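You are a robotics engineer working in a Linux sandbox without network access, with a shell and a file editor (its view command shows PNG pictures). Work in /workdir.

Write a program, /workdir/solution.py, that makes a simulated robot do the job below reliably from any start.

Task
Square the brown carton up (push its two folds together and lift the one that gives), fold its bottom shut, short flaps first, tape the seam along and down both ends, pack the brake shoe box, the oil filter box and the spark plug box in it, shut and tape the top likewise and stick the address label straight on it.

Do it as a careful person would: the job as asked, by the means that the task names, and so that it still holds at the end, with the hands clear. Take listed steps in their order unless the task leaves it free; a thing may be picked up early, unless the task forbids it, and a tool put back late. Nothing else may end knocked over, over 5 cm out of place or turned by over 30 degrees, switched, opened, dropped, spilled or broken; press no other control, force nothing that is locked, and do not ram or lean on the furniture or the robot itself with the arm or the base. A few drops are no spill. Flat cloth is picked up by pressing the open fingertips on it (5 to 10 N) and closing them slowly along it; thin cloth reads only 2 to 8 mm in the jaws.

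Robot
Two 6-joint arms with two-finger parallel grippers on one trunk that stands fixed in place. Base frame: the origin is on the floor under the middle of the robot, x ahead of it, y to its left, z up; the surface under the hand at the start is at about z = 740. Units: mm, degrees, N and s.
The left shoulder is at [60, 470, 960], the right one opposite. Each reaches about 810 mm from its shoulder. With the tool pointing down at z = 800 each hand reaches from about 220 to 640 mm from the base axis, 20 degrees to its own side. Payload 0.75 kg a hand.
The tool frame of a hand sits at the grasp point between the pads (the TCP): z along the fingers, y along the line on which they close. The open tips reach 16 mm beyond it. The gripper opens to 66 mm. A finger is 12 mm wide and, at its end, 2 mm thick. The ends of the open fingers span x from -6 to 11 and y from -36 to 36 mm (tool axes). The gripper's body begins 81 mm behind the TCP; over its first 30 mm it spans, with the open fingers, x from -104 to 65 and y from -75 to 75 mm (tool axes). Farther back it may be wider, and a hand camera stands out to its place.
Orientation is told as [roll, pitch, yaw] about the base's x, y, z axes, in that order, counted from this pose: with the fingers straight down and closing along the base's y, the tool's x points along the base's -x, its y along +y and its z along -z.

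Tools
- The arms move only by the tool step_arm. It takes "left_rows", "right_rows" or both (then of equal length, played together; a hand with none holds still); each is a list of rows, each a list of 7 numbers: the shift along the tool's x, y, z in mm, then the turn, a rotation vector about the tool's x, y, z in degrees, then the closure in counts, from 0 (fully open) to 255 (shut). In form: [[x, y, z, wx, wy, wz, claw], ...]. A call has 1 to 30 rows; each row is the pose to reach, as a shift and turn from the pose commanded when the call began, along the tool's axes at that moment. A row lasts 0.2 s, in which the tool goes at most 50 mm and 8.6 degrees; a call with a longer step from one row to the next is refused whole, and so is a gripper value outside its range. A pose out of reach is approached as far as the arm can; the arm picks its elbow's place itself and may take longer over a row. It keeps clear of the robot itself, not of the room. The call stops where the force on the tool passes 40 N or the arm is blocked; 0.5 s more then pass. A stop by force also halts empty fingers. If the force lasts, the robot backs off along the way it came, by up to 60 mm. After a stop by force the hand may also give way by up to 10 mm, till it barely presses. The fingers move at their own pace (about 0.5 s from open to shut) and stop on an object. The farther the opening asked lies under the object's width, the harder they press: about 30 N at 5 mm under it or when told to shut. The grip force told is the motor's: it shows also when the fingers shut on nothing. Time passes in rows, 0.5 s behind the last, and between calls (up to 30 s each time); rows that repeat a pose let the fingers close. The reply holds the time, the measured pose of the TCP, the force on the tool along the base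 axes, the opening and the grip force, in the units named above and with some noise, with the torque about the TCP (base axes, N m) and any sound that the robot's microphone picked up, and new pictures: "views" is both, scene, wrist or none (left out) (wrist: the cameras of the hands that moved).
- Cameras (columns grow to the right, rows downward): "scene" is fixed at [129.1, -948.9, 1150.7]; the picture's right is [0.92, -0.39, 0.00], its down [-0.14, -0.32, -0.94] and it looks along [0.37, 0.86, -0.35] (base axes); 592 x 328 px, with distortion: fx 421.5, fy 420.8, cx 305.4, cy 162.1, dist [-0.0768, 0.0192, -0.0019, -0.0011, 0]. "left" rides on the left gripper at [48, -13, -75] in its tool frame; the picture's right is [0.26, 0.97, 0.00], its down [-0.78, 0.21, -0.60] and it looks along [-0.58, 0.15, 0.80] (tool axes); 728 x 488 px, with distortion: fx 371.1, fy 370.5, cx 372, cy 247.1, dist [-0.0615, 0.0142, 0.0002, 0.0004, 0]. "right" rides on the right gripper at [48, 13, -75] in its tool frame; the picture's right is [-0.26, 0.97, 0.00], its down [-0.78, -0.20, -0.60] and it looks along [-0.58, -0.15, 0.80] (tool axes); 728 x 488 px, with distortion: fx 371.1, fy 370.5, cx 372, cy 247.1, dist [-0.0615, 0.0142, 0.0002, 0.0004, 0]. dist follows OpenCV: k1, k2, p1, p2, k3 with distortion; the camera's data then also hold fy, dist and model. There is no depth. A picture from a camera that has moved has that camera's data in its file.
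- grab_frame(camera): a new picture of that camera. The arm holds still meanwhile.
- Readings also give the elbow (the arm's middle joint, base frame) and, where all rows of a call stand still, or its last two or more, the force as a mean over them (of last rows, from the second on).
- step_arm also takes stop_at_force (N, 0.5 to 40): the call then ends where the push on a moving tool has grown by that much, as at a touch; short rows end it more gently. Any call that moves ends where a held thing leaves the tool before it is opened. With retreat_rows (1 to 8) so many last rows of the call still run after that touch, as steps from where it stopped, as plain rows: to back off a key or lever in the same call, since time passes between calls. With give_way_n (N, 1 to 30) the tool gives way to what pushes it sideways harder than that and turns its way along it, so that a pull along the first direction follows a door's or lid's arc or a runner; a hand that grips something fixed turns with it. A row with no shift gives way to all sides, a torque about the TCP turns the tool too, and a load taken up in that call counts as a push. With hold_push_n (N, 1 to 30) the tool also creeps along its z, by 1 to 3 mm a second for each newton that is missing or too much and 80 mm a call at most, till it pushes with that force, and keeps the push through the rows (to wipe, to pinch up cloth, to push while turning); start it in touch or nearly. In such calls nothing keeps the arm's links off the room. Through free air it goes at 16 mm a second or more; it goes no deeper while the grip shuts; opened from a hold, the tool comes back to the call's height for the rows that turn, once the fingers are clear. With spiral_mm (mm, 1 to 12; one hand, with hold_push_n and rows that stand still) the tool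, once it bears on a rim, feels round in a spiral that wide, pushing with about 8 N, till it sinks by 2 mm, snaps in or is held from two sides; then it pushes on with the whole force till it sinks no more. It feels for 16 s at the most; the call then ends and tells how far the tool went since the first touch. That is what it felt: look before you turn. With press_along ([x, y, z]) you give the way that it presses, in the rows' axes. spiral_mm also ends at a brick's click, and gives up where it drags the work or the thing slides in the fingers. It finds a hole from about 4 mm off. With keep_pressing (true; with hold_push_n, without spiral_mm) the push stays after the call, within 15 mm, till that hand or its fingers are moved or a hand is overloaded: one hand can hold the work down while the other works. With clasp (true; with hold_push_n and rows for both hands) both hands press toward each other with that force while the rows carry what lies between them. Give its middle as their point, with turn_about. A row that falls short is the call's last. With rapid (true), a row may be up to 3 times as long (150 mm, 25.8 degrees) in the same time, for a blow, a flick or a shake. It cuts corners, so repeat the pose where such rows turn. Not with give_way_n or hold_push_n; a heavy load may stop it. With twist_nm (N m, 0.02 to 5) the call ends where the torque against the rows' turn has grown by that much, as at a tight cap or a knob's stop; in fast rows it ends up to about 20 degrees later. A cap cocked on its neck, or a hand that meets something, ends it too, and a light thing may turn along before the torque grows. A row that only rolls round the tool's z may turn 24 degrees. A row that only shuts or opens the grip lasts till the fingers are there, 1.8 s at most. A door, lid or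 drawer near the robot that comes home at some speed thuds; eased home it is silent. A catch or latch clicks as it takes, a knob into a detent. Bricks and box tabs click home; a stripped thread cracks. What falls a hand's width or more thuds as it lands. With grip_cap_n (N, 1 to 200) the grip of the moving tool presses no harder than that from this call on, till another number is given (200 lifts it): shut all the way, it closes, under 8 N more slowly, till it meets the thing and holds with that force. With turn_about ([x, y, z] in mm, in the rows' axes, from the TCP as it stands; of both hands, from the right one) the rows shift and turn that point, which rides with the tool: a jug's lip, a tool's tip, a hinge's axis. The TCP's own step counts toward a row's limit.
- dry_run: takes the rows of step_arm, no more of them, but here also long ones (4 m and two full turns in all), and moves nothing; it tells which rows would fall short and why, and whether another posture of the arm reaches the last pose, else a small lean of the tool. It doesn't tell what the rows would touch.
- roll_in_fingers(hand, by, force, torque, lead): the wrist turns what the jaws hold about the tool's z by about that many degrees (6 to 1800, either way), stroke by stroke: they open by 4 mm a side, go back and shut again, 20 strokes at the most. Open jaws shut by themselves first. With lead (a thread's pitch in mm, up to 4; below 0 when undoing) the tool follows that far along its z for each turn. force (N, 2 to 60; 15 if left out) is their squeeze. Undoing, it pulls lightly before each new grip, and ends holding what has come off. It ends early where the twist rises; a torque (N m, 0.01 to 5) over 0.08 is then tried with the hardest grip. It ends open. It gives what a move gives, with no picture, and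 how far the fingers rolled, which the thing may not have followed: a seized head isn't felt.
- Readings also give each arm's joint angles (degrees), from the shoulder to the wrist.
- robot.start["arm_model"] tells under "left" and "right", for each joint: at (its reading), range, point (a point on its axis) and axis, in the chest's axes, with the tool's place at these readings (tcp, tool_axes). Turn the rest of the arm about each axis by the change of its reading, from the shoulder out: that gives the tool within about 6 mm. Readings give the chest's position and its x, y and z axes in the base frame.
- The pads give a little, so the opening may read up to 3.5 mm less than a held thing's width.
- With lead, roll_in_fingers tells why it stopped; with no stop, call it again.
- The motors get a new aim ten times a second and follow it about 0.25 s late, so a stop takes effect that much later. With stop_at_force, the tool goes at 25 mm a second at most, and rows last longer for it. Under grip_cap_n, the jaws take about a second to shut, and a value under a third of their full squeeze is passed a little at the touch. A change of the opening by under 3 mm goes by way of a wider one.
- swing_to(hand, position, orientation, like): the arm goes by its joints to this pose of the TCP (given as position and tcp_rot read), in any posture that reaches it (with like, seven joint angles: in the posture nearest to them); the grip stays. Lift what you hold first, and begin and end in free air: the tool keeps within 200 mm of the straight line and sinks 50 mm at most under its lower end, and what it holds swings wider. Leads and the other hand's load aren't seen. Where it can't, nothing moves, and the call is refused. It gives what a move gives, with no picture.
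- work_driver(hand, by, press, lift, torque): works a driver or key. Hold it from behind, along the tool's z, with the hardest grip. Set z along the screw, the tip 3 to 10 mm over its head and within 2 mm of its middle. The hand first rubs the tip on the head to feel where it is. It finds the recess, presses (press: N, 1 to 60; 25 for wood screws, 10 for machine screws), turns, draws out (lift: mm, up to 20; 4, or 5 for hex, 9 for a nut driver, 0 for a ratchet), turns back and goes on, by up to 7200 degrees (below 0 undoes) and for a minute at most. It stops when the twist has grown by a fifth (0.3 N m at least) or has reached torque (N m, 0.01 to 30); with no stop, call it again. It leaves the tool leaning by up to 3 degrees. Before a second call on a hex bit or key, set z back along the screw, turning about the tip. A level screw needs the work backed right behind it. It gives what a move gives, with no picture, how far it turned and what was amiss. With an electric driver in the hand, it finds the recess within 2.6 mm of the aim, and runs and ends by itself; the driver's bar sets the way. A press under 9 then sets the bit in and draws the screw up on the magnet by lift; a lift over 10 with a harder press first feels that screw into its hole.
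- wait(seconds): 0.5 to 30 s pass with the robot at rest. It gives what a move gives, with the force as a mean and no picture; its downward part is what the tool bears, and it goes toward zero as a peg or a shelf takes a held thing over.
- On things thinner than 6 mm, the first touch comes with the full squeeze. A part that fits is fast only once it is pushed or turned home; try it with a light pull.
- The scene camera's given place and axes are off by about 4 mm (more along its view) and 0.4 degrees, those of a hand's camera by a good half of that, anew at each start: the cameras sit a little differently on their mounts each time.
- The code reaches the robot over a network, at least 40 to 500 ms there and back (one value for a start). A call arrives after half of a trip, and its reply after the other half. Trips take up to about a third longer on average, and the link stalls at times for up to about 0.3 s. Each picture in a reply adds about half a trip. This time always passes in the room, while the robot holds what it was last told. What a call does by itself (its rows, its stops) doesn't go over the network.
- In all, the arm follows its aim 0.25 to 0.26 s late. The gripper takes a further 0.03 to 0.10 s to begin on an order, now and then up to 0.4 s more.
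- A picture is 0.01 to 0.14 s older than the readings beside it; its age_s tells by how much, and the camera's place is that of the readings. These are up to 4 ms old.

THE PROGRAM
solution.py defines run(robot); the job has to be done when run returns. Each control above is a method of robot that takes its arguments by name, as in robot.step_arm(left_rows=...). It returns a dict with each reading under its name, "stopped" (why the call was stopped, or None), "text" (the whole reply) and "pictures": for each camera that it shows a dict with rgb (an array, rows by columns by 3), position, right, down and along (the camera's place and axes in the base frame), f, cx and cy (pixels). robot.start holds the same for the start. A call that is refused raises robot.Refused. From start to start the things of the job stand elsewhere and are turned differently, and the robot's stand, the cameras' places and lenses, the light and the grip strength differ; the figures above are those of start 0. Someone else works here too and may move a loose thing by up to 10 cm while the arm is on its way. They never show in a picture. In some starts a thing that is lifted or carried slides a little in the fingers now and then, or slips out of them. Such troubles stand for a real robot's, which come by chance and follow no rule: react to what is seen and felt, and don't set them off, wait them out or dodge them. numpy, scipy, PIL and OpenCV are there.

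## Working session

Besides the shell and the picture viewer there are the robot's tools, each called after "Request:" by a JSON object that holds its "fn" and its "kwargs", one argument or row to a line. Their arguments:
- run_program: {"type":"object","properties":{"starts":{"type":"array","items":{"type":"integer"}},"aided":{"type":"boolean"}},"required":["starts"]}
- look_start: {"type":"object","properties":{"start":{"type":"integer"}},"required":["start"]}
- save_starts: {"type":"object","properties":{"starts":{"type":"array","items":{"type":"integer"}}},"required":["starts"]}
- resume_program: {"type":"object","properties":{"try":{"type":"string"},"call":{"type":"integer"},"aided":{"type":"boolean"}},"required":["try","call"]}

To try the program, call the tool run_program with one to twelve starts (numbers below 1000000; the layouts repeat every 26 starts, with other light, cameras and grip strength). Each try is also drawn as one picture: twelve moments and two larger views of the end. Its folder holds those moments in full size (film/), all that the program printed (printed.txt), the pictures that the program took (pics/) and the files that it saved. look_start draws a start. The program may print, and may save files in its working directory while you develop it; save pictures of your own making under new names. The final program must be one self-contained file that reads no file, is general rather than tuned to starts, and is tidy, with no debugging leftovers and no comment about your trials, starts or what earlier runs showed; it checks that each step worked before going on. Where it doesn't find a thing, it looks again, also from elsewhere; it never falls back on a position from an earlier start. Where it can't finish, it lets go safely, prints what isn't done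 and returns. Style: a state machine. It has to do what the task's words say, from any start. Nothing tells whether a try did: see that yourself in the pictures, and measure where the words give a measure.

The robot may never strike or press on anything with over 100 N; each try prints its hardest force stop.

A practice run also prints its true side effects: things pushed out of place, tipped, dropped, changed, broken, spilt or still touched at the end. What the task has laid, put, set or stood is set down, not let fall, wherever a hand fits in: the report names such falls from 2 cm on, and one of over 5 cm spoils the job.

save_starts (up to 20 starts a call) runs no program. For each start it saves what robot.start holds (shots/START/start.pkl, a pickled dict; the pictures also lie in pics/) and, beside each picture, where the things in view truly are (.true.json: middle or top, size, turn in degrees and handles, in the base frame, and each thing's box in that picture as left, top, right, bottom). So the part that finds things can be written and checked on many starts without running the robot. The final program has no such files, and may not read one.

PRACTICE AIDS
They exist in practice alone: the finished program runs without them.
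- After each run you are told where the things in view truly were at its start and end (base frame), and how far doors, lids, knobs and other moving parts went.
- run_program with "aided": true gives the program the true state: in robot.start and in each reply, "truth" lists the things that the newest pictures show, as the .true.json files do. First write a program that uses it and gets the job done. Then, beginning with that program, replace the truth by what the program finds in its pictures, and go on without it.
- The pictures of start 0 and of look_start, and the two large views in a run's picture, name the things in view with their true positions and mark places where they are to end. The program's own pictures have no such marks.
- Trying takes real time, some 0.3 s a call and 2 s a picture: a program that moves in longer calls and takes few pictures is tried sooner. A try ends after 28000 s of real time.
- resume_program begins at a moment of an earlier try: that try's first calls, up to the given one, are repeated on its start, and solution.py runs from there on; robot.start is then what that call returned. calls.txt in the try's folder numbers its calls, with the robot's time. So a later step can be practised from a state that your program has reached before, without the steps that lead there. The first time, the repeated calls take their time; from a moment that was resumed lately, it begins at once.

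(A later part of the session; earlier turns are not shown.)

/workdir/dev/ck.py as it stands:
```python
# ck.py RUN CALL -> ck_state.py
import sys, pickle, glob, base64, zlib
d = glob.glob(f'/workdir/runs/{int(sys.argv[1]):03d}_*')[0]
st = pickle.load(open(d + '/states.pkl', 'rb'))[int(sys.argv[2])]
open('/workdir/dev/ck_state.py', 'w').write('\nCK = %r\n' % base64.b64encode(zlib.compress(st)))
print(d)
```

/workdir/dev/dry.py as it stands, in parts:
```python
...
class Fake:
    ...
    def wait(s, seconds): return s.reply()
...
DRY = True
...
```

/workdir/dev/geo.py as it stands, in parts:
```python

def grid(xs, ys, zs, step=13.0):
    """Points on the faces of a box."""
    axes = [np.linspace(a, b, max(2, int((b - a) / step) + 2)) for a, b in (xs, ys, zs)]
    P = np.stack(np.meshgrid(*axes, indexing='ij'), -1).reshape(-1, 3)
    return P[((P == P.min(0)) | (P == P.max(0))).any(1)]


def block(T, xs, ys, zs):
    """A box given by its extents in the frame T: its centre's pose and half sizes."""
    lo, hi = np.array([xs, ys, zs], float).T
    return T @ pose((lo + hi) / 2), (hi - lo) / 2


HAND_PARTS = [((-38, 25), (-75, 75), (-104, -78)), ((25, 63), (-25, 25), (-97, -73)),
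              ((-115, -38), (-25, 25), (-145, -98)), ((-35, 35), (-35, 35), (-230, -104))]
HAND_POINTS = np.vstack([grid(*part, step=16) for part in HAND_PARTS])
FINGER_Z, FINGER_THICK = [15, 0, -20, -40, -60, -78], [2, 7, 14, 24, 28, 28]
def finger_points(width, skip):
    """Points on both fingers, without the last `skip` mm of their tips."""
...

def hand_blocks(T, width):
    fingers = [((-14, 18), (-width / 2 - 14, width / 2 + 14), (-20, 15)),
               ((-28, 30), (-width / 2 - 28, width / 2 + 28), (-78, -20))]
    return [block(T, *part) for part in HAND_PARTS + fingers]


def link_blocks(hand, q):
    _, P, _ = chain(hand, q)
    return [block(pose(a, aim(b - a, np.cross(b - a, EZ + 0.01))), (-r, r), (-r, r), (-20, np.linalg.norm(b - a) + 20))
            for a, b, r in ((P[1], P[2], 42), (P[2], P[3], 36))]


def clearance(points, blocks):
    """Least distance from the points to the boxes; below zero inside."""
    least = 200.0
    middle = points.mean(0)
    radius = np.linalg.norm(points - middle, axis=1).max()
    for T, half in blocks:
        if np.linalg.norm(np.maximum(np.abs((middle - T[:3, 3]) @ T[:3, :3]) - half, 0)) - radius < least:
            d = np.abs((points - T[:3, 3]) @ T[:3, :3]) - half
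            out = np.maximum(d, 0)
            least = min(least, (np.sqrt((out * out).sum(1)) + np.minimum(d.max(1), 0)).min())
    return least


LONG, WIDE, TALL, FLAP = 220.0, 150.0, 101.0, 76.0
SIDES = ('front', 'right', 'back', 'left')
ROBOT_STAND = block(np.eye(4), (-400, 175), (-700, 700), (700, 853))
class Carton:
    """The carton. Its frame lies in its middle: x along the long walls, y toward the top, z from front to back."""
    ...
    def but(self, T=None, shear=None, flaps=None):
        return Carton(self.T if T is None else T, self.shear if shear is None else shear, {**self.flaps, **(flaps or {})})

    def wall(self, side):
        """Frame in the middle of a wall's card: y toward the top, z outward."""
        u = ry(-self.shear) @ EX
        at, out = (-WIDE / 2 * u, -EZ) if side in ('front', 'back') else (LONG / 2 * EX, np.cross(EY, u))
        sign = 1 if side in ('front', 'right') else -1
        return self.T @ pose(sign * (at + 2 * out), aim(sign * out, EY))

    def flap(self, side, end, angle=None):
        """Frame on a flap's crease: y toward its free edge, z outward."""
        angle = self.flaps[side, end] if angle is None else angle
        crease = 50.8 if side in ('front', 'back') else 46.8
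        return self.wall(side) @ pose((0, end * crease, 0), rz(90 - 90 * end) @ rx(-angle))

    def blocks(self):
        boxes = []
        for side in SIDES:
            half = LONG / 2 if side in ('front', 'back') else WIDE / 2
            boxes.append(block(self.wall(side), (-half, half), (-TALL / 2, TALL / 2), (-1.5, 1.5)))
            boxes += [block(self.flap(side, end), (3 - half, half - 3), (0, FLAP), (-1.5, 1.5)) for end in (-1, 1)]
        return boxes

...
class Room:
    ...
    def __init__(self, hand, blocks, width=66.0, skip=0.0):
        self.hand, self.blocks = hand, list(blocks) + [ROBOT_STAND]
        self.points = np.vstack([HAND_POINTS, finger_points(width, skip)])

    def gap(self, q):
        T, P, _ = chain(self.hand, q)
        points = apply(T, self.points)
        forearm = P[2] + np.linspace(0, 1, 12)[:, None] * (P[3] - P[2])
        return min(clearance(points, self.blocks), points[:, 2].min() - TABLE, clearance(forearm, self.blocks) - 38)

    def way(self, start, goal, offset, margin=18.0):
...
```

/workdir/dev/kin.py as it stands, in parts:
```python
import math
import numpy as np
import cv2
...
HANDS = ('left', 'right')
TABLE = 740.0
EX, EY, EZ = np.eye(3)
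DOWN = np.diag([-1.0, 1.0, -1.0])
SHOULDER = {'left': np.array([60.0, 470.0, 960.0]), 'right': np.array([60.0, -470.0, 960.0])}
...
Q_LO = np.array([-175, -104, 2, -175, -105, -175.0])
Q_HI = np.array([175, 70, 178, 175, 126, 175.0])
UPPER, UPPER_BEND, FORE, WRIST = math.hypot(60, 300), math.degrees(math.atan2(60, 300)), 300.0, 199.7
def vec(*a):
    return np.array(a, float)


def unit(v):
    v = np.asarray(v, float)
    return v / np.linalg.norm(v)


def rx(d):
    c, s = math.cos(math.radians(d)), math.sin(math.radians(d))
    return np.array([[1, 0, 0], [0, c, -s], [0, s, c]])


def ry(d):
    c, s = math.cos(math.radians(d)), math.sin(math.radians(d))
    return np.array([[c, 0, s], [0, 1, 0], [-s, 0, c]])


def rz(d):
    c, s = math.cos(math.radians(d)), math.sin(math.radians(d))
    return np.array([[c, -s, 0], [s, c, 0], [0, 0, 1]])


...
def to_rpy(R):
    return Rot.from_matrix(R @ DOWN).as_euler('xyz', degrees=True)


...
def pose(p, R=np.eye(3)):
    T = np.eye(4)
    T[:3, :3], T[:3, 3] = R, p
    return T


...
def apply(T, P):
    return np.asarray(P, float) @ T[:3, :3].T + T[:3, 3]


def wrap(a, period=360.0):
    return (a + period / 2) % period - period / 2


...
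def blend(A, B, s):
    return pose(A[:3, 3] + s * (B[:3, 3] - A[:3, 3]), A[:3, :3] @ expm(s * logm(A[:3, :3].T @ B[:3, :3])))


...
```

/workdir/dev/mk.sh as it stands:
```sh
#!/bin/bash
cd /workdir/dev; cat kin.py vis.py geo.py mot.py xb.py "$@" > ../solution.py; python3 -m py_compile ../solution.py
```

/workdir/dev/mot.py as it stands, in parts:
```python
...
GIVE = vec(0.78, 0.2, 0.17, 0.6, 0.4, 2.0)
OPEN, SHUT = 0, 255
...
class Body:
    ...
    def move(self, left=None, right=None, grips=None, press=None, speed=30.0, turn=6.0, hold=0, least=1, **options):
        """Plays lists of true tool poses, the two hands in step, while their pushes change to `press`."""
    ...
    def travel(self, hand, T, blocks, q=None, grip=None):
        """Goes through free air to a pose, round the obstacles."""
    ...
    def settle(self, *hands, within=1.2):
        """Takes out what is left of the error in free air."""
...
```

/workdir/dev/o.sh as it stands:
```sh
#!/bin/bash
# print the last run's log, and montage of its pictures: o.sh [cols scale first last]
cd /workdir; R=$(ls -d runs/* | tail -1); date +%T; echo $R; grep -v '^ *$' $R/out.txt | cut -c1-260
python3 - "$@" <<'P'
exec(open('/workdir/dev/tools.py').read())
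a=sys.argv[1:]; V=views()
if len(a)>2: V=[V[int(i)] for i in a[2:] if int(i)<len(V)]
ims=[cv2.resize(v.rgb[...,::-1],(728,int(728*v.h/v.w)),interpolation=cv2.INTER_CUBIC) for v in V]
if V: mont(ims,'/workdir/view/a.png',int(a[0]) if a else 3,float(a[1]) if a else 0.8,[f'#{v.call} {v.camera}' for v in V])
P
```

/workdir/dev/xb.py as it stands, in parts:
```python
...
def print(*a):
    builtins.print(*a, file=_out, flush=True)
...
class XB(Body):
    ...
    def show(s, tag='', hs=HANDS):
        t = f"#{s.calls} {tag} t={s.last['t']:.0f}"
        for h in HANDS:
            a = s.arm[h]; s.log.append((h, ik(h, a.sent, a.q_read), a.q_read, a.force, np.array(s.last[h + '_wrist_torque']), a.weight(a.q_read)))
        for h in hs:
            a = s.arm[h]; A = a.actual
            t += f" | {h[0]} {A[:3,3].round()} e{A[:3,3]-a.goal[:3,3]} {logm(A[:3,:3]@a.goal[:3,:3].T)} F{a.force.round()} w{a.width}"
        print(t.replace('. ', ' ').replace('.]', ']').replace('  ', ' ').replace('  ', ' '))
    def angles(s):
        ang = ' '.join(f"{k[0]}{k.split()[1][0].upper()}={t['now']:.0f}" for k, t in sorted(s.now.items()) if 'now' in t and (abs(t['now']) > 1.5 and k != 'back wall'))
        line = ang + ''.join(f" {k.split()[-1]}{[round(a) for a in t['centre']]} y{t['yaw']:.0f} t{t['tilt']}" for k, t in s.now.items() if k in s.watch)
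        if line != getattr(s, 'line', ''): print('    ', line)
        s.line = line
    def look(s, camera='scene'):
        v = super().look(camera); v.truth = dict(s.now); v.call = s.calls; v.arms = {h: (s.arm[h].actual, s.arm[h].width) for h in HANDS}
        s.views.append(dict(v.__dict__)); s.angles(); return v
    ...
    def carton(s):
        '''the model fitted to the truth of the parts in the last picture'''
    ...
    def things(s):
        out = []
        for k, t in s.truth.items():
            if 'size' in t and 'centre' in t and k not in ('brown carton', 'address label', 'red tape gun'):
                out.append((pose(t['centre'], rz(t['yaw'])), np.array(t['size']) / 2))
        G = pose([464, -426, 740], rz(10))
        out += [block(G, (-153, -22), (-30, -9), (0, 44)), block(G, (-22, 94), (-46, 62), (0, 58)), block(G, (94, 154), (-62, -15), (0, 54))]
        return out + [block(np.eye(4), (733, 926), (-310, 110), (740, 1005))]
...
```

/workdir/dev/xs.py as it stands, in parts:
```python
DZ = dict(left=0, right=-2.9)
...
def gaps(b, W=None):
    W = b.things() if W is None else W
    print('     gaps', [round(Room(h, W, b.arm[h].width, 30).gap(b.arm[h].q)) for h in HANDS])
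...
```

```bash
cd /workdir/dev
cat > xc.py <<'E'

def clasp(T, hand, ang, tilt, gap=0.0, y=0.0, cam=1):
    n = EX if hand == 'left' else -EX
    w = rx(ang) @ EZ; a = math.radians(tilt)
    z = n * math.cos(a) - w * math.sin(a); x = -cam * (w * math.cos(a) + n * math.sin(a))
    R = np.column_stack([x, np.cross(z, x), z])
    return pose([0, 0, DZ[hand]]) @ T @ pose(-n * (113.5 + gap + 5 * abs(math.sin(a))) + y * EY - R @ vec(3.5, 0, 15), R)
def carry(T0, T1, n=12, over=14, ext=(127, 127)):
    out = []
    for s in np.linspace(0, 1, n + 1):
        T = blend(T0, T1, s)
        low = 78 * abs(T[2, 2]) + (ext[0] if T[2, 1] > 0 else ext[1]) * abs(T[2, 1])
        T[2, 3] = TABLE + low + over
        out.append(T)
    return out
def turn_over(b, K, T1, tilts, force=6, ang=0, cam=dict(left=1, right=1), ext=(127, 127), grip=OPEN):
    W = b.things() + K.blocks()
    for h in HANDS: b.travel(h, clasp(K.T, h, ang, tilts[h][0], 22, cam=cam[h]), W, grip=grip)
    b.move(**{h: clasp(K.T, h, ang, tilts[h][0], 6, cam=cam[h]) for h in HANDS}, speed=8); b.settle(*HANDS); gaps(b)
    b.move(**{h: clasp(K.T, h, ang, tilts[h][0], 0, cam=cam[h]) for h in HANDS}, speed=3)
    b.move(press=dict(left=force * K.T[:3, 0], right=-force * K.T[:3, 0]), least=4); b.show('clasp'); b.look()
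    P = carry(K.T, T1, ext=ext); n = len(P) - 1
    def at(h, T, s, gap=0): return clasp(T, h, ang, tilts[h][0] + s * (tilts[h][1] - tilts[h][0]), gap, cam=cam[h])
    for i, j in ((0, 1), (1, 7), (7, 13)):
        X = P[j - 1][:3, 0]
        b.move(**{h: [at(h, P[k], k / n) for k in range(i, j)] for h in HANDS}, press=dict(left=force * X, right=-force * X), speed=10, turn=4); b.show(f'carry {j}'); b.look(); b.carton()
    b.move(**{h: at(h, pose([0, 0, 2]) @ T1, 1) for h in HANDS}, speed=4); b.show('down'); b.look(); b.carton()
    b.move(press=dict(left=0 * EX, right=0 * EX), least=3)
    b.move(**{h: at(h, pose([0, 0, 2]) @ T1, 1, 25) for h in HANDS}, speed=5); b.show('free'); b.look()
    return b.carton()
E
cat > e_a.py <<'E'
def exp(b):
    b.move(left=pose([-25, 0, 50]) @ b.left.goal, speed=10)
    b.look(); K = b.carton()
    T1 = pose([430, -190, 866.8], rz(-120) @ rx(-90))
    K = turn_over(b, K, T1, dict(left=(35, -35), right=(35, 10)))
    b.wait(5); b.look(); b.carton()
E
tail -2 ../runs/022_start11/calls.txt; python3 ck.py 22 27 && ./mk.sh ck_state.py xs.py xc.py e_a.py && python3 dry.py 11; grep gaps /tmp/dry/out.txt
```

```text
26 63.3 s wait
27 63.7 s grab_frame
/workdir/runs/022_start11
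DRY: ok
     gaps [22, 77]
```

Request:
{"fn": "resume_program", "kwargs": {
  "try": "022_start11",
  "call": 27,
  "aided": true
}}

```text
start 11: the program ran to its end; ended at 99 s after 23 calls; force stops 0; side effects: none; picture: runs/023_start11/film.png
truly, at the start (base frame, mm): brown carton middle [440.0, -25.0, 742.0], turned -90.0 degrees; brake shoe box middle [375.0, 225.0, 757.0], turned 0.0 degrees; brown carton inside top [395.0, -25.0, 818.0], turned -90.0 degrees; oil filter box middle [446.0, 360.0, 760.0], turned 148.0 degrees; spark plug box middle [341.0, 160.0, 752.0], turned 167.0 degrees; address label middle [545.0, 220.0, 815.0], turned -90.0 degrees; brown carton front bottom flap middle [351.0, -25.0, 742.0], turned to 0.0 degrees (shut 90.0, open 0.0); brown carton back bottom flap middle [351.0, -175.0, 751.0], turned to 0.0 degrees (shut 90.0, open 0.0); brown carton left bottom flap middle [355.0, 10.0, 748.0], turned to 0.0 degrees (shut 90.0, open 0.0); brown carton back wall middle [440.0, -175.0, 751.0], turned to 178.0 degrees (shut 90.0, open 0.0); brown carton left wall middle [440.0, 10.0, 748.0], turned to 2.0 degrees (shut 90.0, open 0.0); label feeder middle [571.0, 220.0, 777.0], turned -90.0 degrees; brown carton front top flap middle [529.0, -25.0, 742.0], turned to 0.0 degrees (shut 90.0, open 0.0); brown carton left top flap middle [525.0, 10.0, 748.0], turned to 0.0 degrees (shut 90.0, open 0.0); brown carton back top flap middle [529.0, -175.0, 751.0], turned to 0.0 degrees (shut 90.0, open 0.0); red tape gun middle [464.0, -426.0, 769.0], turned 10.0 degrees
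truly, at the end (base frame, mm): brown carton middle [362.0, -159.0, 866.0], turned -120.0 degrees; brake shoe box middle [373.0, 231.0, 757.0], turned 2.0 degrees; brown carton inside top [429.0, -197.0, 911.0], turned -120.0 degrees; oil filter box middle [446.0, 360.0, 760.0], turned 148.0 degrees; spark plug box middle [341.0, 160.0, 752.0], turned 167.0 degrees; address label middle [545.0, 220.0, 815.0], turned -90.0 degrees; brown carton right wall middle [376.0, -289.0, 866.0], turned to 94.4 degrees (shut 90.0, open 0.0); brown carton left wall middle [488.0, -95.0, 866.0], turned to 94.4 degrees (shut 90.0, open 0.0); brown carton right bottom flap middle [376.0, -289.0, 951.0], turned to -0.0 degrees (shut 90.0, open 0.0); brown carton left bottom flap middle [488.0, -95.0, 951.0], turned to 0.0 degrees (shut 90.0, open 0.0); brown carton right top flap middle [376.0, -289.0, 782.0], turned to -0.0 degrees (shut 90.0, open 0.0); brown carton left top flap middle [488.0, -95.0, 782.0], turned to 0.0 degrees (shut 90.0, open 0.0); brown carton back wall middle [501.0, -225.0, 866.0], turned to 85.6 degrees (shut 90.0, open 0.0); brown carton front bottom flap middle [363.0, -159.0, 955.0], turned to 0.4 degrees (shut 90.0, open 0.0); red tape gun middle [464.0, -426.0, 769.0], turned 10.0 degrees; brown carton front top flap middle [363.0, -159.0, 778.0], turned to 0.3 degrees (shut 90.0, open 0.0)
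truly, parts that move: brown carton front bottom flap turns from 90 (shut) to 0 (open) degrees: 0 at the start, 0 to 0.4 on the way, 0.4 at the end; brown carton back bottom flap turns from 90 (shut) to 0 (open) degrees: 0 at the start, 0 to 0 on the way, 0 at the end; brown carton left bottom flap turns from 90 (shut) to 0 (open) degrees: 0 at the start, 0 to 0 on the way, 0 at the end; brown carton back wall turns from 90 (shut) to 0 (open) degrees: 178 at the start, 45 to 178 on the way, 85.6 at the end; brown carton left wall turns from 90 (shut) to 0 (open) degrees: 2 at the start, 2 to 135 on the way, 94.4 at the end; brown carton front top flap turns from 90 (shut) to 0 (open) degrees: 0 at the start, 0 to 0.3 on the way, 0.3 at the end; brown carton left top flap turns from 90 (shut) to 0 (open) degrees: 0 at the start, 0 to 0 on the way, 0 at the end; brown carton back top flap turns from 90 (shut) to 0 (open) degrees: 0 at the start, 0 to 0 on the way, 0 at the end
```

```bash
cd /workdir && dev/o.sh 4 0.5
```

```text
06:44:15
runs/023_start11
     lW=89 rW=89 carton[447, -29, 742] y-92 t0
     K [446.7 -30.4 818.6] X [  -3. -100.   -0.] Y [100.  -3.   0.] res 0.7
     gaps [22, 77]
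#36 clasp t=75 | l [452 98 830] e[1.3 2.1 0.2] [ 0 -0.1 0.6] F[-6 13 4] w66.0 | r [ 446 -161 826] e[ 3.3 -4 -1.5] [-0.1 -0 -0.5] F[ -5 -12 5] w66.0
     lW=88 rW=88 carton[448, -29, 742] y-92 t0
#38 carry 1 t=77 | l [451 98 838] e[ 0.1 1.8 -5.3] [ 0.3 -0 0.1] F[ 8 4 -6] w66.0 | r [ 444 -161 836] e[ 1 -3.7 -5 ] [-0.5 0.3 0 ] F[ 5 -5 -6] w66.0
     lW=86 rW=86 carton[446, -27, 751] y-92 t0
     K [445.5 -31.4 828.1] X [  -4. -100.    1.] Y [100.  -4.   1.] res 0.6
#40 carry 7 t=82 | l [478 15 914] e[2.7 3.2 0.1] [-0 0.4 0.4] F[-9 14 4] w66.0 | r [ 413 -237 887] e[ 3.3 -2.4 -1.1] [ 0.1 -0.2 -0.4] F[ 4 -6 -5] w66.0
     lW=90 rW=90 carton[390, -90, 845] y-106 t45
     K [ 440.5 -110.1  899.3] X [-28. -95. -10.] Y [ 70. -13. -70.] res 0.7
#42 carry 13 t=87 | l [493 -70 881] e[ 2.4 4.1 -0.3] [-0.1 0.5 0.4] F[-5 14 4] w66.0 | r [ 373 -304 877] e[ 1.8 0.7 -0.9] [ 0 0.1 -0.1] F[-1 -5 1] w66.0
     lW=100 rW=100 carton[361, -162, 882] y-121 t90
     K [ 433.2 -189.   881.5] X [-51. -86.  -0.] Y [  -0.    0. -100.] res 0.6
#44 down t=89 | l [491 -71 868] e[ 1 2.7 -0.4] [0.2 0.3 0.5] F[-4 13 4] w66.0 | r [ 371 -305 864] e[ 0.2 -0.7 -1.4] [ 0 0.2 -0.5] F[-7 -5 5] w66.0
     lW=100 rW=100 carton[360, -163, 869] y-121 t90
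     K [ 431.9 -190.3  868.7] X [-51. -86.  -0.] Y [  -0.    0. -100.] res 0.7
#47 free t=92 | l [502 -53 869] e[-0.8 -0.5 -0.1] [-0.1 0 -0 ] F[ 9 -8 -6] w66.0 | r [ 361 -325 865] e[ 2.3 0.8 -1.1] [ 0.1 -0.6 0.3] F[ 3 0 -5] w66.0
     lW=94 rW=94 carton[362, -159, 866] y-120 t90
     K [ 431.9 -192.1  866.4] X [-50. -87.   0.] Y [  -0.    0. -100.] res 0.5
     K [ 431.9 -192.1  866.4] X [-50. -87.   0.] Y [  -0.    0. -100.] res 0.5
```

View /workdir/view/a.png

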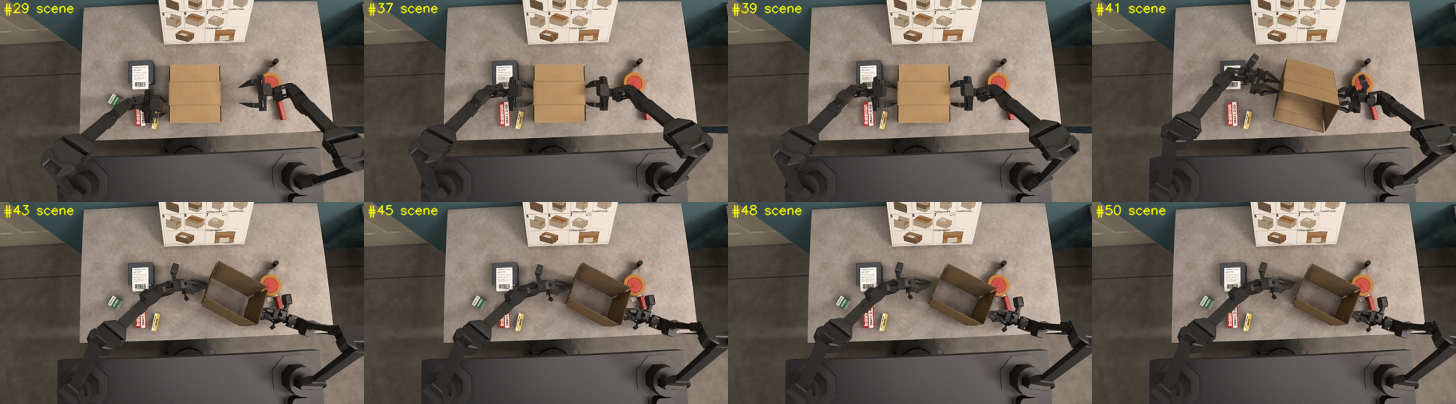

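```bash
cd /workdir/dev
cat > pln.py <<'E'


def turns(axis, degrees):
    """Rotations about one axis by many angles."""
    return Rot.from_rotvec(np.outer(degrees, axis), degrees=True).as_matrix()


def poses_at(at, R, point):
    """Tool poses with the axes R that put the tool's `point` at `at`."""
    T = np.tile(np.eye(4), (len(R), 1, 1))
    T[:, :3, :3], T[:, :3, 3] = R, at - np.einsum('nij,nj->ni', R, np.broadcast_to(point, (len(R), 3)))
    return T


def all_axes():
    """Tool axes spread evenly over all that point level or down."""
    axes = []
    for tilt in range(0, 91, 10):
        for around in np.linspace(0, 360, 1 + int(32 * math.sin(math.radians(tilt))), endpoint=False):
            axes.append(rz(around) @ ry(tilt) @ rz(-around) @ DOWN @ turns(EZ, range(0, 360, 18)))
    return np.concatenate(axes)


AXES = all_axes()


def ik_all(hand, T):
    """Joint angles for many poses, in both postures of the wrist, with the index of each one's pose."""
    w = T[:, :3, 3] - WRIST * T[:, :3, 2] - SHOULDER[hand]
    r = np.hypot(w[:, 0], w[:, 1])
    c = np.clip((r * r + w[:, 2] ** 2 - UPPER ** 2 - FORE ** 2) / (2 * UPPER * FORE), -1, 1)
    bend = np.arccos(c)
    q1 = np.degrees(np.arctan2(w[:, 1], w[:, 0]))
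    q2 = np.degrees(np.arctan2(r, w[:, 2]) - np.arctan2(FORE * np.sin(bend), UPPER + FORE * c)) - UPPER_BEND
    q3 = np.degrees(bend) + UPPER_BEND
    M = (turns(EZ, q1) @ turns(EY, q2 + q3)).transpose(0, 2, 1) @ T[:, :3, :3]
    q5 = np.degrees(np.arccos(np.clip(M[:, 2, 2], -1, 1)))
    q4, q6 = np.degrees(np.arctan2(M[:, 1, 2], M[:, 0, 2])), np.degrees(np.arctan2(M[:, 2, 1], -M[:, 2, 0]))
    q = np.vstack([np.column_stack([q1, q2, q3, q4, q5, q6]),
                   np.column_stack([q1, q2, q3, wrap(q4 + 180), -q5, wrap(q6 + 180)])])
    return q, np.tile(np.arange(len(T)), 2)


def distances(points, blocks, within=40.0):
    """Distance of each point to the nearest box, as far as it is small."""
    flat = points.reshape(-1, 3).astype(np.float32)
    least = np.minimum(flat[:, 2] - TABLE, within + 40)
    for T, half in blocks:
        span = np.abs(T[:3, :3]) @ half + within
        near = np.flatnonzero((np.abs(flat - T[:3, 3].astype(np.float32)) < span).all(1))
        d = np.abs((flat[near] - T[:3, 3]) @ T[:3, :3]) - half
        least[near] = np.minimum(least[near], np.linalg.norm(np.maximum(d, 0), axis=1) + np.minimum(d.max(1), 0))
    return least.reshape(points.shape[:-1])


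class Key:
    """A moment of a move: the poses that would do, their costs, and what must stay clear then."""

    def __init__(self, poses, blocks, cost=0.0, width=0.0, touch=True):
        self.poses, self.blocks, self.width, self.touch = np.reshape(poses, (-1, 4, 4)), blocks, width, touch
        self.cost = np.zeros(len(self.poses)) + cost

    def options(self, hand, offset, most=260):
        """Joint angles, poses and costs of the choices that are in reach and clear."""
        q, index = ik_all(hand, self.poses)
        room = np.minimum(np.minimum(q - offset - Q_LO, Q_HI - q + offset).min(1), q[:, 2] - 22)
        cost = self.cost[index] + (np.maximum(14 - room, 0) / 5) ** 2 + (np.maximum(22 - np.abs(q[:, 4]), 0) / 7) ** 2
        keep = np.flatnonzero(room > 3.5)
        keep = keep[np.argsort(cost[keep])][:4 * most]
        q, T, cost = q[keep], self.poses[index[keep]], cost[keep]
        if not len(q):
            return q, T, cost
        points = np.vstack([HAND_POINTS, finger_points(self.width, 12 if self.touch else 0)])
        share = np.clip((15 - points[:, 2]) / 60, 0.1, 1) if self.touch else 1
        world = points @ T[:, :3, :3].transpose(0, 2, 1) + T[:, None, :3, 3]
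        gap = (distances(world, self.blocks + [ROBOT_STAND], 22) / share).min(1)
        elbow = SHOULDER[hand] + turns(EZ, q[:, 0]) @ turns(EY, q[:, 1]) @ vec(60, 0, 300)
        wrist = T[:, :3, 3] - WRIST * T[:, :3, 2]
        forearm = elbow[:, None] + np.linspace(0.3, 1, 8)[:, None] * (wrist - elbow)[:, None]
        gap = np.minimum(gap, distances(forearm, self.blocks + [ROBOT_STAND], 60).min(1) - 38)
        cost = cost + (np.maximum(20 - gap, 0) / 5) ** 2
        keep = np.flatnonzero(gap > 2)
        keep = keep[np.argsort(cost[keep])][:2 * most]
        return q[keep], T[keep], cost[keep]


def pointing(at, blocks, toward, spread=50.0, point=vec(3.5, 0, 14), **more):
    """The shut fingertips at a point, the hand pointing roughly `toward`."""
    off = np.degrees(np.arccos(np.clip(AXES[:, :, 2] @ unit(toward), -1, 1)))
    near = off < spread
    return Key(poses_at(at, AXES[near], point), blocks, 2 * (off[near] / spread) ** 2, **more)


def choose(arm, keys, start=None):
    """The cheapest smooth run through the keys: its cost, its poses and its first joint angles."""
    layers, total, before = [], None, None
    for key in keys:
        q, T, cost = key.options(arm.hand, arm.offset)
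        if not len(q):
            return math.inf, [], None
        if before is None and start is None:
            total, came = cost + np.abs(q - arm.q) @ vec(0, 0, 0, 1, 1, 1) / 200, None
        else:
            if before is None:
                before, total = start[None], np.zeros(1)
            step = np.abs(q[:, None] - before[None])
            ways = total + (step[..., 3:] ** 2).sum(-1) / 400 + np.where(step.max(-1) > 60, np.inf, 0)
            total, came = cost + ways.min(1), ways.argmin(1)
        layers.append((q, T, came))
        before = q
    k, poses = int(total.argmin()), []
    for q, T, came in layers[::-1]:
        poses.insert(0, T[k])
        first, k = q[k], None if came is None else came[k]
    return float(total.min()), poses, first
E
cat > xf.py <<'E'

def others(b, h):
    o = b.arm[HANDS[h == 'left']]
    return hand_blocks(o.goal, o.width) + link_blocks(o.hand, o.q)
def without(K, side, end):
    B = K.blocks(); i = SIDES.index(side) * 3 + 1 + (end > 0)
    return B[:i] + B[i + 1:]
def foldkeys(b, h, K, side, end, top, r=55, x=0):
    W = b.things() + others(b, h); a0 = K.flaps[side, end]
    out = K.wall(side)[:3, 2]; keys = []; dz = vec(0, 0, DZ[h])
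    def pt(a, r, off): return apply(K.flap(side, end, a), (x, r, 1.5 + off)) + dz
    def toward(a): return -unit(K.flap(side, end, a)[:3, 2] * 0.5 + EZ * 0.6)
    keys.append(pointing(pt(a0, r, 22), W + K.blocks(), toward(a0), 60, touch=False))
    for a in np.linspace(a0, top, 2 + int((top - a0) / 25))[1:]:
        last = a == top
        rr = r if a <= 90 else r - (a - 90) / 4
        keys.append(pointing(pt(a, rr, 1), W + (K.but(flaps={(side, end): a}).blocks() if last else without(K, side, end)), toward(a), 60))
    rest = K.but(flaps={(side, end): top * 0.66})
    p = pt(top, rr, 1); p[2] = K.T[2, 3] + (50 + 25 if top > 100 else 50 + 50)
    keys.append(pointing(p, W + rest.blocks(), toward(top), 60))
    return keys
def fold(b, h, side, end, top, r=55, x=0):
    b.look(); K = b.carton(); t0 = time.time()
    cost, P, q = choose(b.arm[h], foldkeys(b, h, K, side, end, top, r, x))
    print('plan', side, round(cost, 1), f'{time.time() - t0:.1f}s', [to_rpy(T[:3, :3]).round() for T in P[::2]])
    b.travel(h, P[0], b.things() + K.blocks(), q=q, grip=SHUT); b.settle(h)
    b.move(**{h: P[1:3]}, speed=8); b.look()
    b.move(**{h: P[3:-1]}, speed=8); b.show(f'{side} {top}', [h]); b.look(); b.carton()
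    b.move(**{h: P[-1]}, speed=10); b.look()
E
cat > e_a.py <<'E'
def exp(b):
    b.move(left=pose([-60, 120, 60]) @ b.left.goal)
    fold(b, 'right', 'right', -1, 136)
    fold(b, 'right', 'left', -1, 136)
    fold(b, 'right', 'back', -1, 91)
    fold(b, 'right', 'front', -1, 91)
    b.wait(3); b.look(); b.carton()
E
sed -i 's/kin.py vis.py geo.py mot.py/kin.py vis.py geo.py pln.py mot.py/' mk.sh
python3 ck.py 23 50 && ./mk.sh ck_state.py xs.py xc.py xf.py e_a.py && python3 dry.py 11; grep plan /tmp/dry/out.txt
```

```text
/workdir/runs/023_start11
DRY: ok
plan right 20.2 7.8s [array([ 20.,  -2., -36.]), array([ 20.,  -2., -36.]), array([  4.,   9., -36.]), array([-10.,  -1., -36.])]
plan left 24.8 4.9s [array([  7., -19., -37.]), array([ -4.,  -9., -36.]), array([  0.,   0., -36.]), array([ 19.,  -8., -19.])]
plan back 2.1 4.8s [array([ -20.,   -1., -126.]), array([ -20.,   -1., -126.]), array([ -20.,   -1., -126.])]
plan front 1.7 5.3s [array([ 22., -21., -94.]), array([ 13., -15., -92.]), array([  5.,  -9., -90.])]
```

Request:
{"fn": "resume_program", "kwargs": {
  "try": "023_start11",
  "call": 50,
  "aided": true
}}

```text
start 11: the program ran to its end; ended at 131 s after 14 calls; force stops 0; side effects: none; picture: runs/024_start11/film.png
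truly, at the start (base frame, mm): brown carton middle [440.0, -25.0, 742.0], turned -90.0 degrees; brake shoe box middle [375.0, 225.0, 757.0], turned 0.0 degrees; brown carton inside top [395.0, -25.0, 818.0], turned -90.0 degrees; oil filter box middle [446.0, 360.0, 760.0], turned 148.0 degrees; spark plug box middle [341.0, 160.0, 752.0], turned 167.0 degrees; address label middle [545.0, 220.0, 815.0], turned -90.0 degrees; brown carton front bottom flap middle [351.0, -25.0, 742.0], turned to 0.0 degrees (shut 90.0, open 0.0); brown carton back bottom flap middle [351.0, -175.0, 751.0], turned to 0.0 degrees (shut 90.0, open 0.0); brown carton left bottom flap middle [355.0, 10.0, 748.0], turned to 0.0 degrees (shut 90.0, open 0.0); brown carton back wall middle [440.0, -175.0, 751.0], turned to 178.0 degrees (shut 90.0, open 0.0); brown carton left wall middle [440.0, 10.0, 748.0], turned to 2.0 degrees (shut 90.0, open 0.0); label feeder middle [571.0, 220.0, 777.0], turned -90.0 degrees; brown carton front top flap middle [529.0, -25.0, 742.0], turned to 0.0 degrees (shut 90.0, open 0.0); brown carton left top flap middle [525.0, 10.0, 748.0], turned to 0.0 degrees (shut 90.0, open 0.0); brown carton back top flap middle [529.0, -175.0, 751.0], turned to 0.0 degrees (shut 90.0, open 0.0); red tape gun middle [464.0, -426.0, 769.0], turned 10.0 degrees
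truly, at the end (base frame, mm): brown carton middle [406.0, -84.0, 866.0], turned -117.0 degrees; brake shoe box middle [373.0, 231.0, 757.0], turned 2.0 degrees; brown carton inside top [474.0, -119.0, 911.0], turned -117.0 degrees; spark plug box middle [341.0, 160.0, 752.0], turned 167.0 degrees; address label middle [545.0, 220.0, 815.0], turned -90.0 degrees; brown carton right bottom flap middle [416.0, -230.0, 951.0], turned to -0.3 degrees (shut 90.0, open 0.0); brown carton right wall middle [416.0, -230.0, 866.0], turned to 80.0 degrees (shut 90.0, open 0.0); brown carton left bottom flap middle [519.0, -31.0, 951.0], turned to 0.0 degrees (shut 90.0, open 0.0); brown carton left wall middle [519.0, -31.0, 866.0], turned to 80.0 degrees (shut 90.0, open 0.0); brown carton front bottom flap middle [406.0, -85.0, 955.0], turned to 0.4 degrees (shut 90.0, open 0.0); brown carton back bottom flap middle [529.0, -177.0, 955.0], turned to 0.0 degrees (shut 90.0, open 0.0); brown carton right top flap middle [416.0, -230.0, 782.0], turned to -0.0 degrees (shut 90.0, open 0.0); brown carton back wall middle [529.0, -177.0, 866.0], turned to 100.0 degrees (shut 90.0, open 0.0); brown carton left top flap middle [519.0, -31.0, 782.0], turned to 0.0 degrees (shut 90.0, open 0.0); brown carton front top flap middle [406.0, -85.0, 778.0], turned to 1.0 degrees (shut 90.0, open 0.0); brown carton back top flap middle [529.0, -177.0, 778.0], turned to 0.0 degrees (shut 90.0, open 0.0)
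truly, parts that move: brown carton front bottom flap turns from 90 (shut) to 0 (open) degrees: 0 at the start, 0 to 0.4 on the way, 0.4 at the end; brown carton back bottom flap turns from 90 (shut) to 0 (open) degrees: 0 at the start, 0 to 0 on the way, 0 at the end; brown carton left bottom flap turns from 90 (shut) to 0 (open) degrees: 0 at the start, 0 to 0 on the way, 0 at the end; brown carton back wall turns from 90 (shut) to 0 (open) degrees: 178 at the start, 79.7 to 178 on the way, 100 at the end; brown carton left wall turns from 90 (shut) to 0 (open) degrees: 2 at the start, 2 to 100.3 on the way, 80 at the end; brown carton front top flap turns from 90 (shut) to 0 (open) degrees: 0 at the start, 0 to 1 on the way, 1 at the end; brown carton left top flap turns from 90 (shut) to 0 (open) degrees: 0 at the start, 0 to 0 on the way, 0 at the end; brown carton back top flap turns from 90 (shut) to 0 (open) degrees: 0 at the start, 0 to 0 on the way, 0 at the end
```

```bash
cd /workdir && dev/o.sh 4 0.5
```

```text
06:49:04
runs/024_start11
     lW=94 rW=94 carton[362, -159, 866] y-120 t90
     K [ 431.8 -192.   866.3] X [-50. -87.   0.] Y [  -0.   -0. -100.] res 0.5
plan right 20.3 8.3s [array([ 20.,  -2., -36.]), array([ 20.,  -2., -36.]), array([  4.,   9., -36.]), array([-10.,  -1., -36.])]
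     lW=81 rB=3 rW=81 carton[390, -111, 866] y-120 t90
#60 right 136 t=128 | r [ 405 -250 916] e[10.9 10.4 21.7] [ 2.8 -3.5 0.1] F[-5 -3 22] w0.0
     lW=80 rB=7 rW=80 carton[406, -85, 866] y-117 t90
     K [ 467.9 -130.5  866.4] X [-45. -89.  -0.] Y [   0.    0. -100.] res 0.5
     lW=80 rW=80 carton[406, -84, 866] y-117 t90
     K [ 467.5 -130.6  866.4] X [-46. -89.   0.] Y [  -0.    0. -100.] res 0.6
plan left inf 0.0s []
Traceback (most recent call last):
  File "solution.py", line 795, in run
    try: exp(b)
         ~~~^^^
  File "solution.py", line 906, in exp
    fold(b, 'right', 'left', -1, 136)
    ~~~~^^^^^^^^^^^^^^^^^^^^^^^^^^^^^
  File "solution.py", line 899, in fold
    b.travel(h, P[0], b.things() + K.blocks(), q=q, grip=SHUT); b.settle(h)
                ~^^^
IndexError: list index out of range
```

View /workdir/view/a.png

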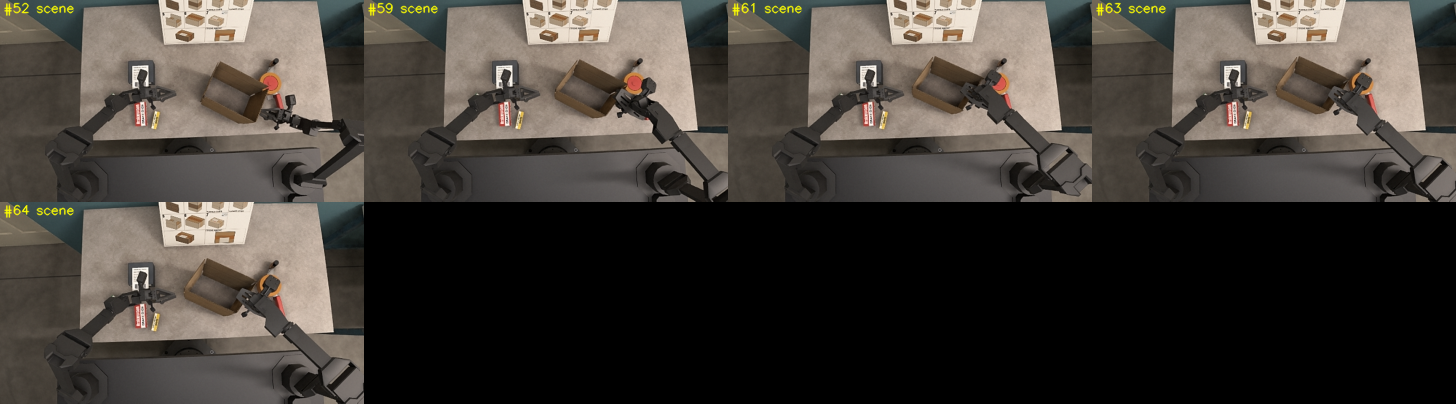

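```bash
cd /workdir/dev
python3 - <<'E'
s = open('geo.py').read()
a = s.index('def grid('); b = s.index('def block(')
s = s[:a] + s[b:]
a = s.index('HAND_POINTS ='); b = s.index('def hand_blocks')
s = s[:a] + '''FINGER_ALONG, FINGER_THICK = [0, 15, 35, 55, 75, 93], [2, 7, 14, 24, 28, 28]


def balls(part):
    """A box as balls (x, y, z, radius) that fill it, and its corners."""
    lo, hi = np.array(part, float).T
    r = (hi - lo).min() / 2
    axes = [np.linspace(a + r, b - r, 1 + math.ceil((b - a - 2 * r) / (1.5 * r))) for a, b in zip(lo, hi)]
    inside = [(*p, r) for p in itertools.product(*axes)]
    return inside + [(*p, 3) for p in itertools.product(*zip(lo + 3, hi - 3))]


def hand_balls(width, skip):
    """The hand as balls, without the last `skip` mm of the fingertips."""
    found = [ball for part in HAND_PARTS for ball in balls(part)]
    for along in (1, 7, 14, 22, 32, 44, 58, 75):
        if along > skip:
            r, s = np.interp(along, FINGER_ALONG, FINGER_THICK) / 2, along / 73
            found += [(x, side * (width / 2 + 0.087 * along + r), 15 - along, r) for side in (-1, 1)
                      for x in np.linspace(r - 1.5 - 26.5 * s, 8.5 + 21.5 * s - r, 2 if along < 20 else 3)]
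    return np.array(found)


''' + s[b:]
a = s.index('def clearance('); b = s.index('LONG, WIDE')
s = s[:a] + '''def distances(points, blocks, within):
    """Distance of each point to the table or the nearest box, as far as it is under `within`."""
    flat = points.reshape(-1, 3)
    lo, hi = flat.min(0) - within, flat.max(0) + within
    least = np.minimum(flat[:, 2] - TABLE, within)
    for T, half in blocks:
        span = np.abs(T[:3, :3]) @ half
        if (T[:3, 3] + span > lo).all() and (T[:3, 3] - span < hi).all():
            d = np.abs((flat - T[:3, 3]) @ T[:3, :3]) - half
            out = np.maximum(d, 0)
            deep = np.minimum(np.maximum(np.maximum(d[:, 0], d[:, 1]), d[:, 2]), 0)
            least = np.minimum(least, np.sqrt(np.einsum('ij,ij->i', out, out)) + deep)
    return least.reshape(points.shape[:-1])


''' + s[b:]
s = s.replace("self.points = np.vstack([HAND_POINTS, finger_points(width, skip)])", "self.balls = hand_balls(width, skip)")
s = s.replace("""        points = apply(T, self.points)
        forearm = P[2] + np.linspace(0, 1, 12)[:, None] * (P[3] - P[2])
        return min(clearance(points, self.blocks), points[:, 2].min() - TABLE, clearance(forearm, self.blocks) - 38)
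""", """        points = np.vstack([apply(T, self.balls[:, :3]), P[2] + np.linspace(0, 1, 9)[:, None] * (P[3] - P[2])])
        return (distances(points, self.blocks, 70) - np.append(self.balls[:, 3], [38] * 9)).min()
""")
open('geo.py', 'w').write(s)
s = open('kin.py').read().replace('import math\n', 'import itertools\nimport math\n', 1); open('kin.py', 'w').write(s)
s = open('pln.py').read()
a = s.index('def distances('); b = s.index('class Key')
s = s[:a] + s[b:]
a = s.index('        points = np.vstack([HAND_POINTS'); b = s.index('        elbow =')
s = s[:a] + '''        hand_shape = hand_balls(self.width, 12 if self.touch else 0)
        share = np.clip((15 - hand_shape[:, 2]) / 60, 0.1, 1) if self.touch else 1
        world = hand_shape[:, :3] @ T[:, :3, :3].transpose(0, 2, 1) + T[:, None, :3, 3]
        gap = ((distances(world, self.blocks + [ROBOT_STAND], 56) - hand_shape[:, 3]) / share).min(1)
''' + s[b:]
s = s.replace('most=260', 'most=200')
open('pln.py', 'w').write(s)
E
cat > xf.py <<'E'

def others(b, h):
    o = b.arm[HANDS[h == 'left']]
    return hand_blocks(o.goal, o.width) + link_blocks(o.hand, o.q)
def without(K, side, end):
    B = K.blocks(); i = SIDES.index(side) * 3 + 1 + (end > 0)
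    return B[:i] + B[i + 1:]
def foldkeys(b, h, K, side, mate, end, top, r=55, x=0, extra=None):
    W = b.things(); a0 = max(K.flaps[side, end], K.flaps[mate, end], 0)
    keys = []; dz = vec(0, 0, DZ[h]); extra = extra or [[]] * 20
    def pt(a, r, off): return apply(K.flap(side, end, a), (x, r, 1.5 + off)) + dz
    def toward(a): return -unit(K.flap(side, end, a)[:3, 2] * 0.5 + EZ * 0.6)
    def Ka(a): return K.but(flaps={(side, end): a, (mate, end): a})
    keys.append(pointing(pt(a0, r, 20), W + K.blocks() + extra[0], toward(a0), 60, touch=False))
    for a in np.linspace(a0, top, 2 + int((top - a0) / 20)):
        rr = r if a <= 90 else r - (a - 90) / 6
        keys.append(pointing(pt(a, rr, 1), W + extra[len(keys)] + (Ka(a).blocks() if a == top else without(Ka(a), side, end)), toward(a), 60))
    p = pt(top, rr, 1); p[2] = K.T[2, 3] + (50 + 25 if top > 100 else 50 + 60)
    keys.append(pointing(p, W + extra[len(keys)] + Ka(top * .66).blocks(), toward(top), 60))
    return keys
def fold(b, sides, end, top, r=55, xs=(0, 0), leave=True):
    b.look(); K = b.carton(); t0 = time.time(); P = {}; Q = {}; extra = None
    for h, side, mate, x in zip(HANDS, sides, sides[::-1], xs):
        cost, P[h], Q[h] = choose(b.arm[h], foldkeys(b, h, K, side, mate, end, top, r, x, extra))
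        extra = [hand_blocks(T, 0) for T in P[h]]
        print('plan', side, round(cost, 1), f'{time.time() - t0:.1f}s', [(T[:3, 2] * 10).round() for T in P[h][::2]])
    for h in HANDS: b.travel(h, P[h][0], b.things() + K.blocks(), q=Q[h], grip=SHUT)
    b.settle(*HANDS); n = len(P['left'])
    for i, j in ((1, 3), (3, 5), (5, n - 1)):
        if j > i: b.move(**{h: P[h][i:j] for h in HANDS}, speed=6, turn=4); b.show(f'fold {j}'); b.look()
    b.carton()
    if leave: b.move(**{h: P[h][-1] for h in HANDS}, speed=10); b.look()
E
cat > e_a.py <<'E'
def exp(b):
    b.move(left=pose([-25, 0, 50]) @ b.left.goal, speed=10)
    b.look(); K = b.carton()
    T1 = pose([420, -110, 866.8], rz(-90) @ rx(-90))
    K = turn_over(b, K, T1, dict(left=(30, 0), right=(30, 0)))
    if DRY: b.carton = lambda: Carton(T1, 90)
    fold(b, ('left', 'right'), -1, 136)
    if DRY: b.carton = lambda: Carton(T1, 90, {('left', -1): 89, ('right', -1): 89})
    fold(b, ('front', 'back'), -1, 91)
    b.wait(3); b.look(); b.carton()
E
python3 ck.py 22 27 && ./mk.sh ck_state.py xs.py xc.py xf.py e_a.py && python3 dry.py 11; grep plan /tmp/dry/out.txt
```

```text
/workdir/runs/022_start11
DRY: ok
plan left 21.9 0.8s [array([-0., -5., -9.]), array([-0., -5., -9.]), array([-0., -5., -9.]), array([-0., -5., -9.]), array([  1.,  -2., -10.])]
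plan right 20.5 1.5s [array([-2.,  5., -9.]), array([-2.,  5., -9.]), array([-1.,  3., -9.]), array([  0.,   0., -10.]), array([  1.,  -2., -10.])]
plan front 5.1 0.5s [array([ 4., -4., -9.]), array([ 4., -4., -9.]), array([ 4., -4., -9.]), array([ 4., -4., -9.])]
plan back 14.0 1.1s [array([-4.,  8., -5.]), array([-4.,  5., -8.]), array([-4.,  4., -9.]), array([-4.,  4., -9.])]
```

Request:
{"fn": "resume_program", "kwargs": {
  "try": "022_start11",
  "call": 27,
  "aided": true
}}

```text
start 11: the program ran to its end; ended at 152 s after 52 calls; force stops 0; side effects: carton back bottom is still touched; carton front bottom is still touched; picture: runs/025_start11/film.png
truly, at the start (base frame, mm): brown carton middle [440.0, -25.0, 742.0], turned -90.0 degrees; brake shoe box middle [375.0, 225.0, 757.0], turned 0.0 degrees; brown carton inside top [395.0, -25.0, 818.0], turned -90.0 degrees; oil filter box middle [446.0, 360.0, 760.0], turned 148.0 degrees; spark plug box middle [341.0, 160.0, 752.0], turned 167.0 degrees; address label middle [545.0, 220.0, 815.0], turned -90.0 degrees; brown carton front bottom flap middle [351.0, -25.0, 742.0], turned to 0.0 degrees (shut 90.0, open 0.0); brown carton back bottom flap middle [351.0, -175.0, 751.0], turned to 0.0 degrees (shut 90.0, open 0.0); brown carton left bottom flap middle [355.0, 10.0, 748.0], turned to 0.0 degrees (shut 90.0, open 0.0); brown carton back wall middle [440.0, -175.0, 751.0], turned to 178.0 degrees (shut 90.0, open 0.0); brown carton left wall middle [440.0, 10.0, 748.0], turned to 2.0 degrees (shut 90.0, open 0.0); label feeder middle [571.0, 220.0, 777.0], turned -90.0 degrees; brown carton front top flap middle [529.0, -25.0, 742.0], turned to 0.0 degrees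 (shut 90.0, open 0.0); brown carton left top flap middle [525.0, 10.0, 748.0], turned to 0.0 degrees (shut 90.0, open 0.0); brown carton back top flap middle [529.0, -175.0, 751.0], turned to 0.0 degrees (shut 90.0, open 0.0); red tape gun middle [464.0, -426.0, 769.0], turned 10.0 degrees
truly, at the end (base frame, mm): brown carton middle [315.0, -126.0, 882.0], turned -89.0 degrees; brake shoe box middle [373.0, 231.0, 757.0], turned 2.0 degrees; brown carton inside top [392.0, -119.0, 925.0], turned -89.0 degrees; oil filter box middle [446.0, 360.0, 760.0], turned 148.0 degrees; spark plug box middle [341.0, 160.0, 752.0], turned 167.0 degrees; address label middle [545.0, 220.0, 815.0], turned -90.0 degrees; brown carton front bottom flap middle [322.0, -114.0, 970.0], turned to 7.8 degrees (shut 90.0, open 0.0); brown carton back bottom flap middle [465.0, -112.0, 967.0], turned to 8.0 degrees (shut 90.0, open 0.0); brown carton right bottom flap middle [394.0, -192.0, 950.0], turned to 70.6 degrees (shut 90.0, open 0.0); brown carton back wall middle [469.0, -124.0, 879.0], turned to 90.1 degrees (shut 90.0, open 0.0); brown carton left bottom flap middle [391.0, -42.0, 930.0], turned to 70.0 degrees (shut 90.0, open 0.0); brown carton right wall middle [394.0, -236.0, 896.0], turned to 89.9 degrees (shut 90.0, open 0.0); brown carton front top flap middle [314.0, -138.0, 794.0], turned to 1.4 degrees (shut 90.0, open 0.0); brown carton left wall middle [390.0, -14.0, 866.0], turned to 89.9 degrees (shut 90.0, open 0.0); brown carton back top flap middle [467.0, -135.0, 791.0], turned to 0.7 degrees (shut 90.0, open 0.0); brown carton left top flap middle [388.0, -25.0, 782.0], turned to 0.0 degrees (shut 90.0, open 0.0)
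truly, parts that move: brown carton front bottom flap turns from 90 (shut) to 0 (open) degrees: 0 at the start, 0 to 8.1 on the way, 7.8 at the end; brown carton back bottom flap turns from 90 (shut) to 0 (open) degrees: 0 at the start, 0 to 8 on the way, 8 at the end; brown carton left bottom flap turns from 90 (shut) to 0 (open) degrees: 0 at the start, 0 to 129.7 on the way, 70 at the end; brown carton back wall turns from 90 (shut) to 0 (open) degrees: 178 at the start, 89.3 to 178 on the way, 90.1 at the end; brown carton left wall turns from 90 (shut) to 0 (open) degrees: 2 at the start, 2 to 90.7 on the way, 89.9 at the end; brown carton front top flap turns from 90 (shut) to 0 (open) degrees: 0 at the start, 0 to 4.2 on the way, 1.4 at the end; brown carton left top flap turns from 90 (shut) to 0 (open) degrees: 0 at the start, 0 to 0 on the way, 0 at the end; brown carton back top flap turns from 90 (shut) to 0 (open) degrees: 0 at the start, -0.1 to 2 on the way, 0.7 at the end
```

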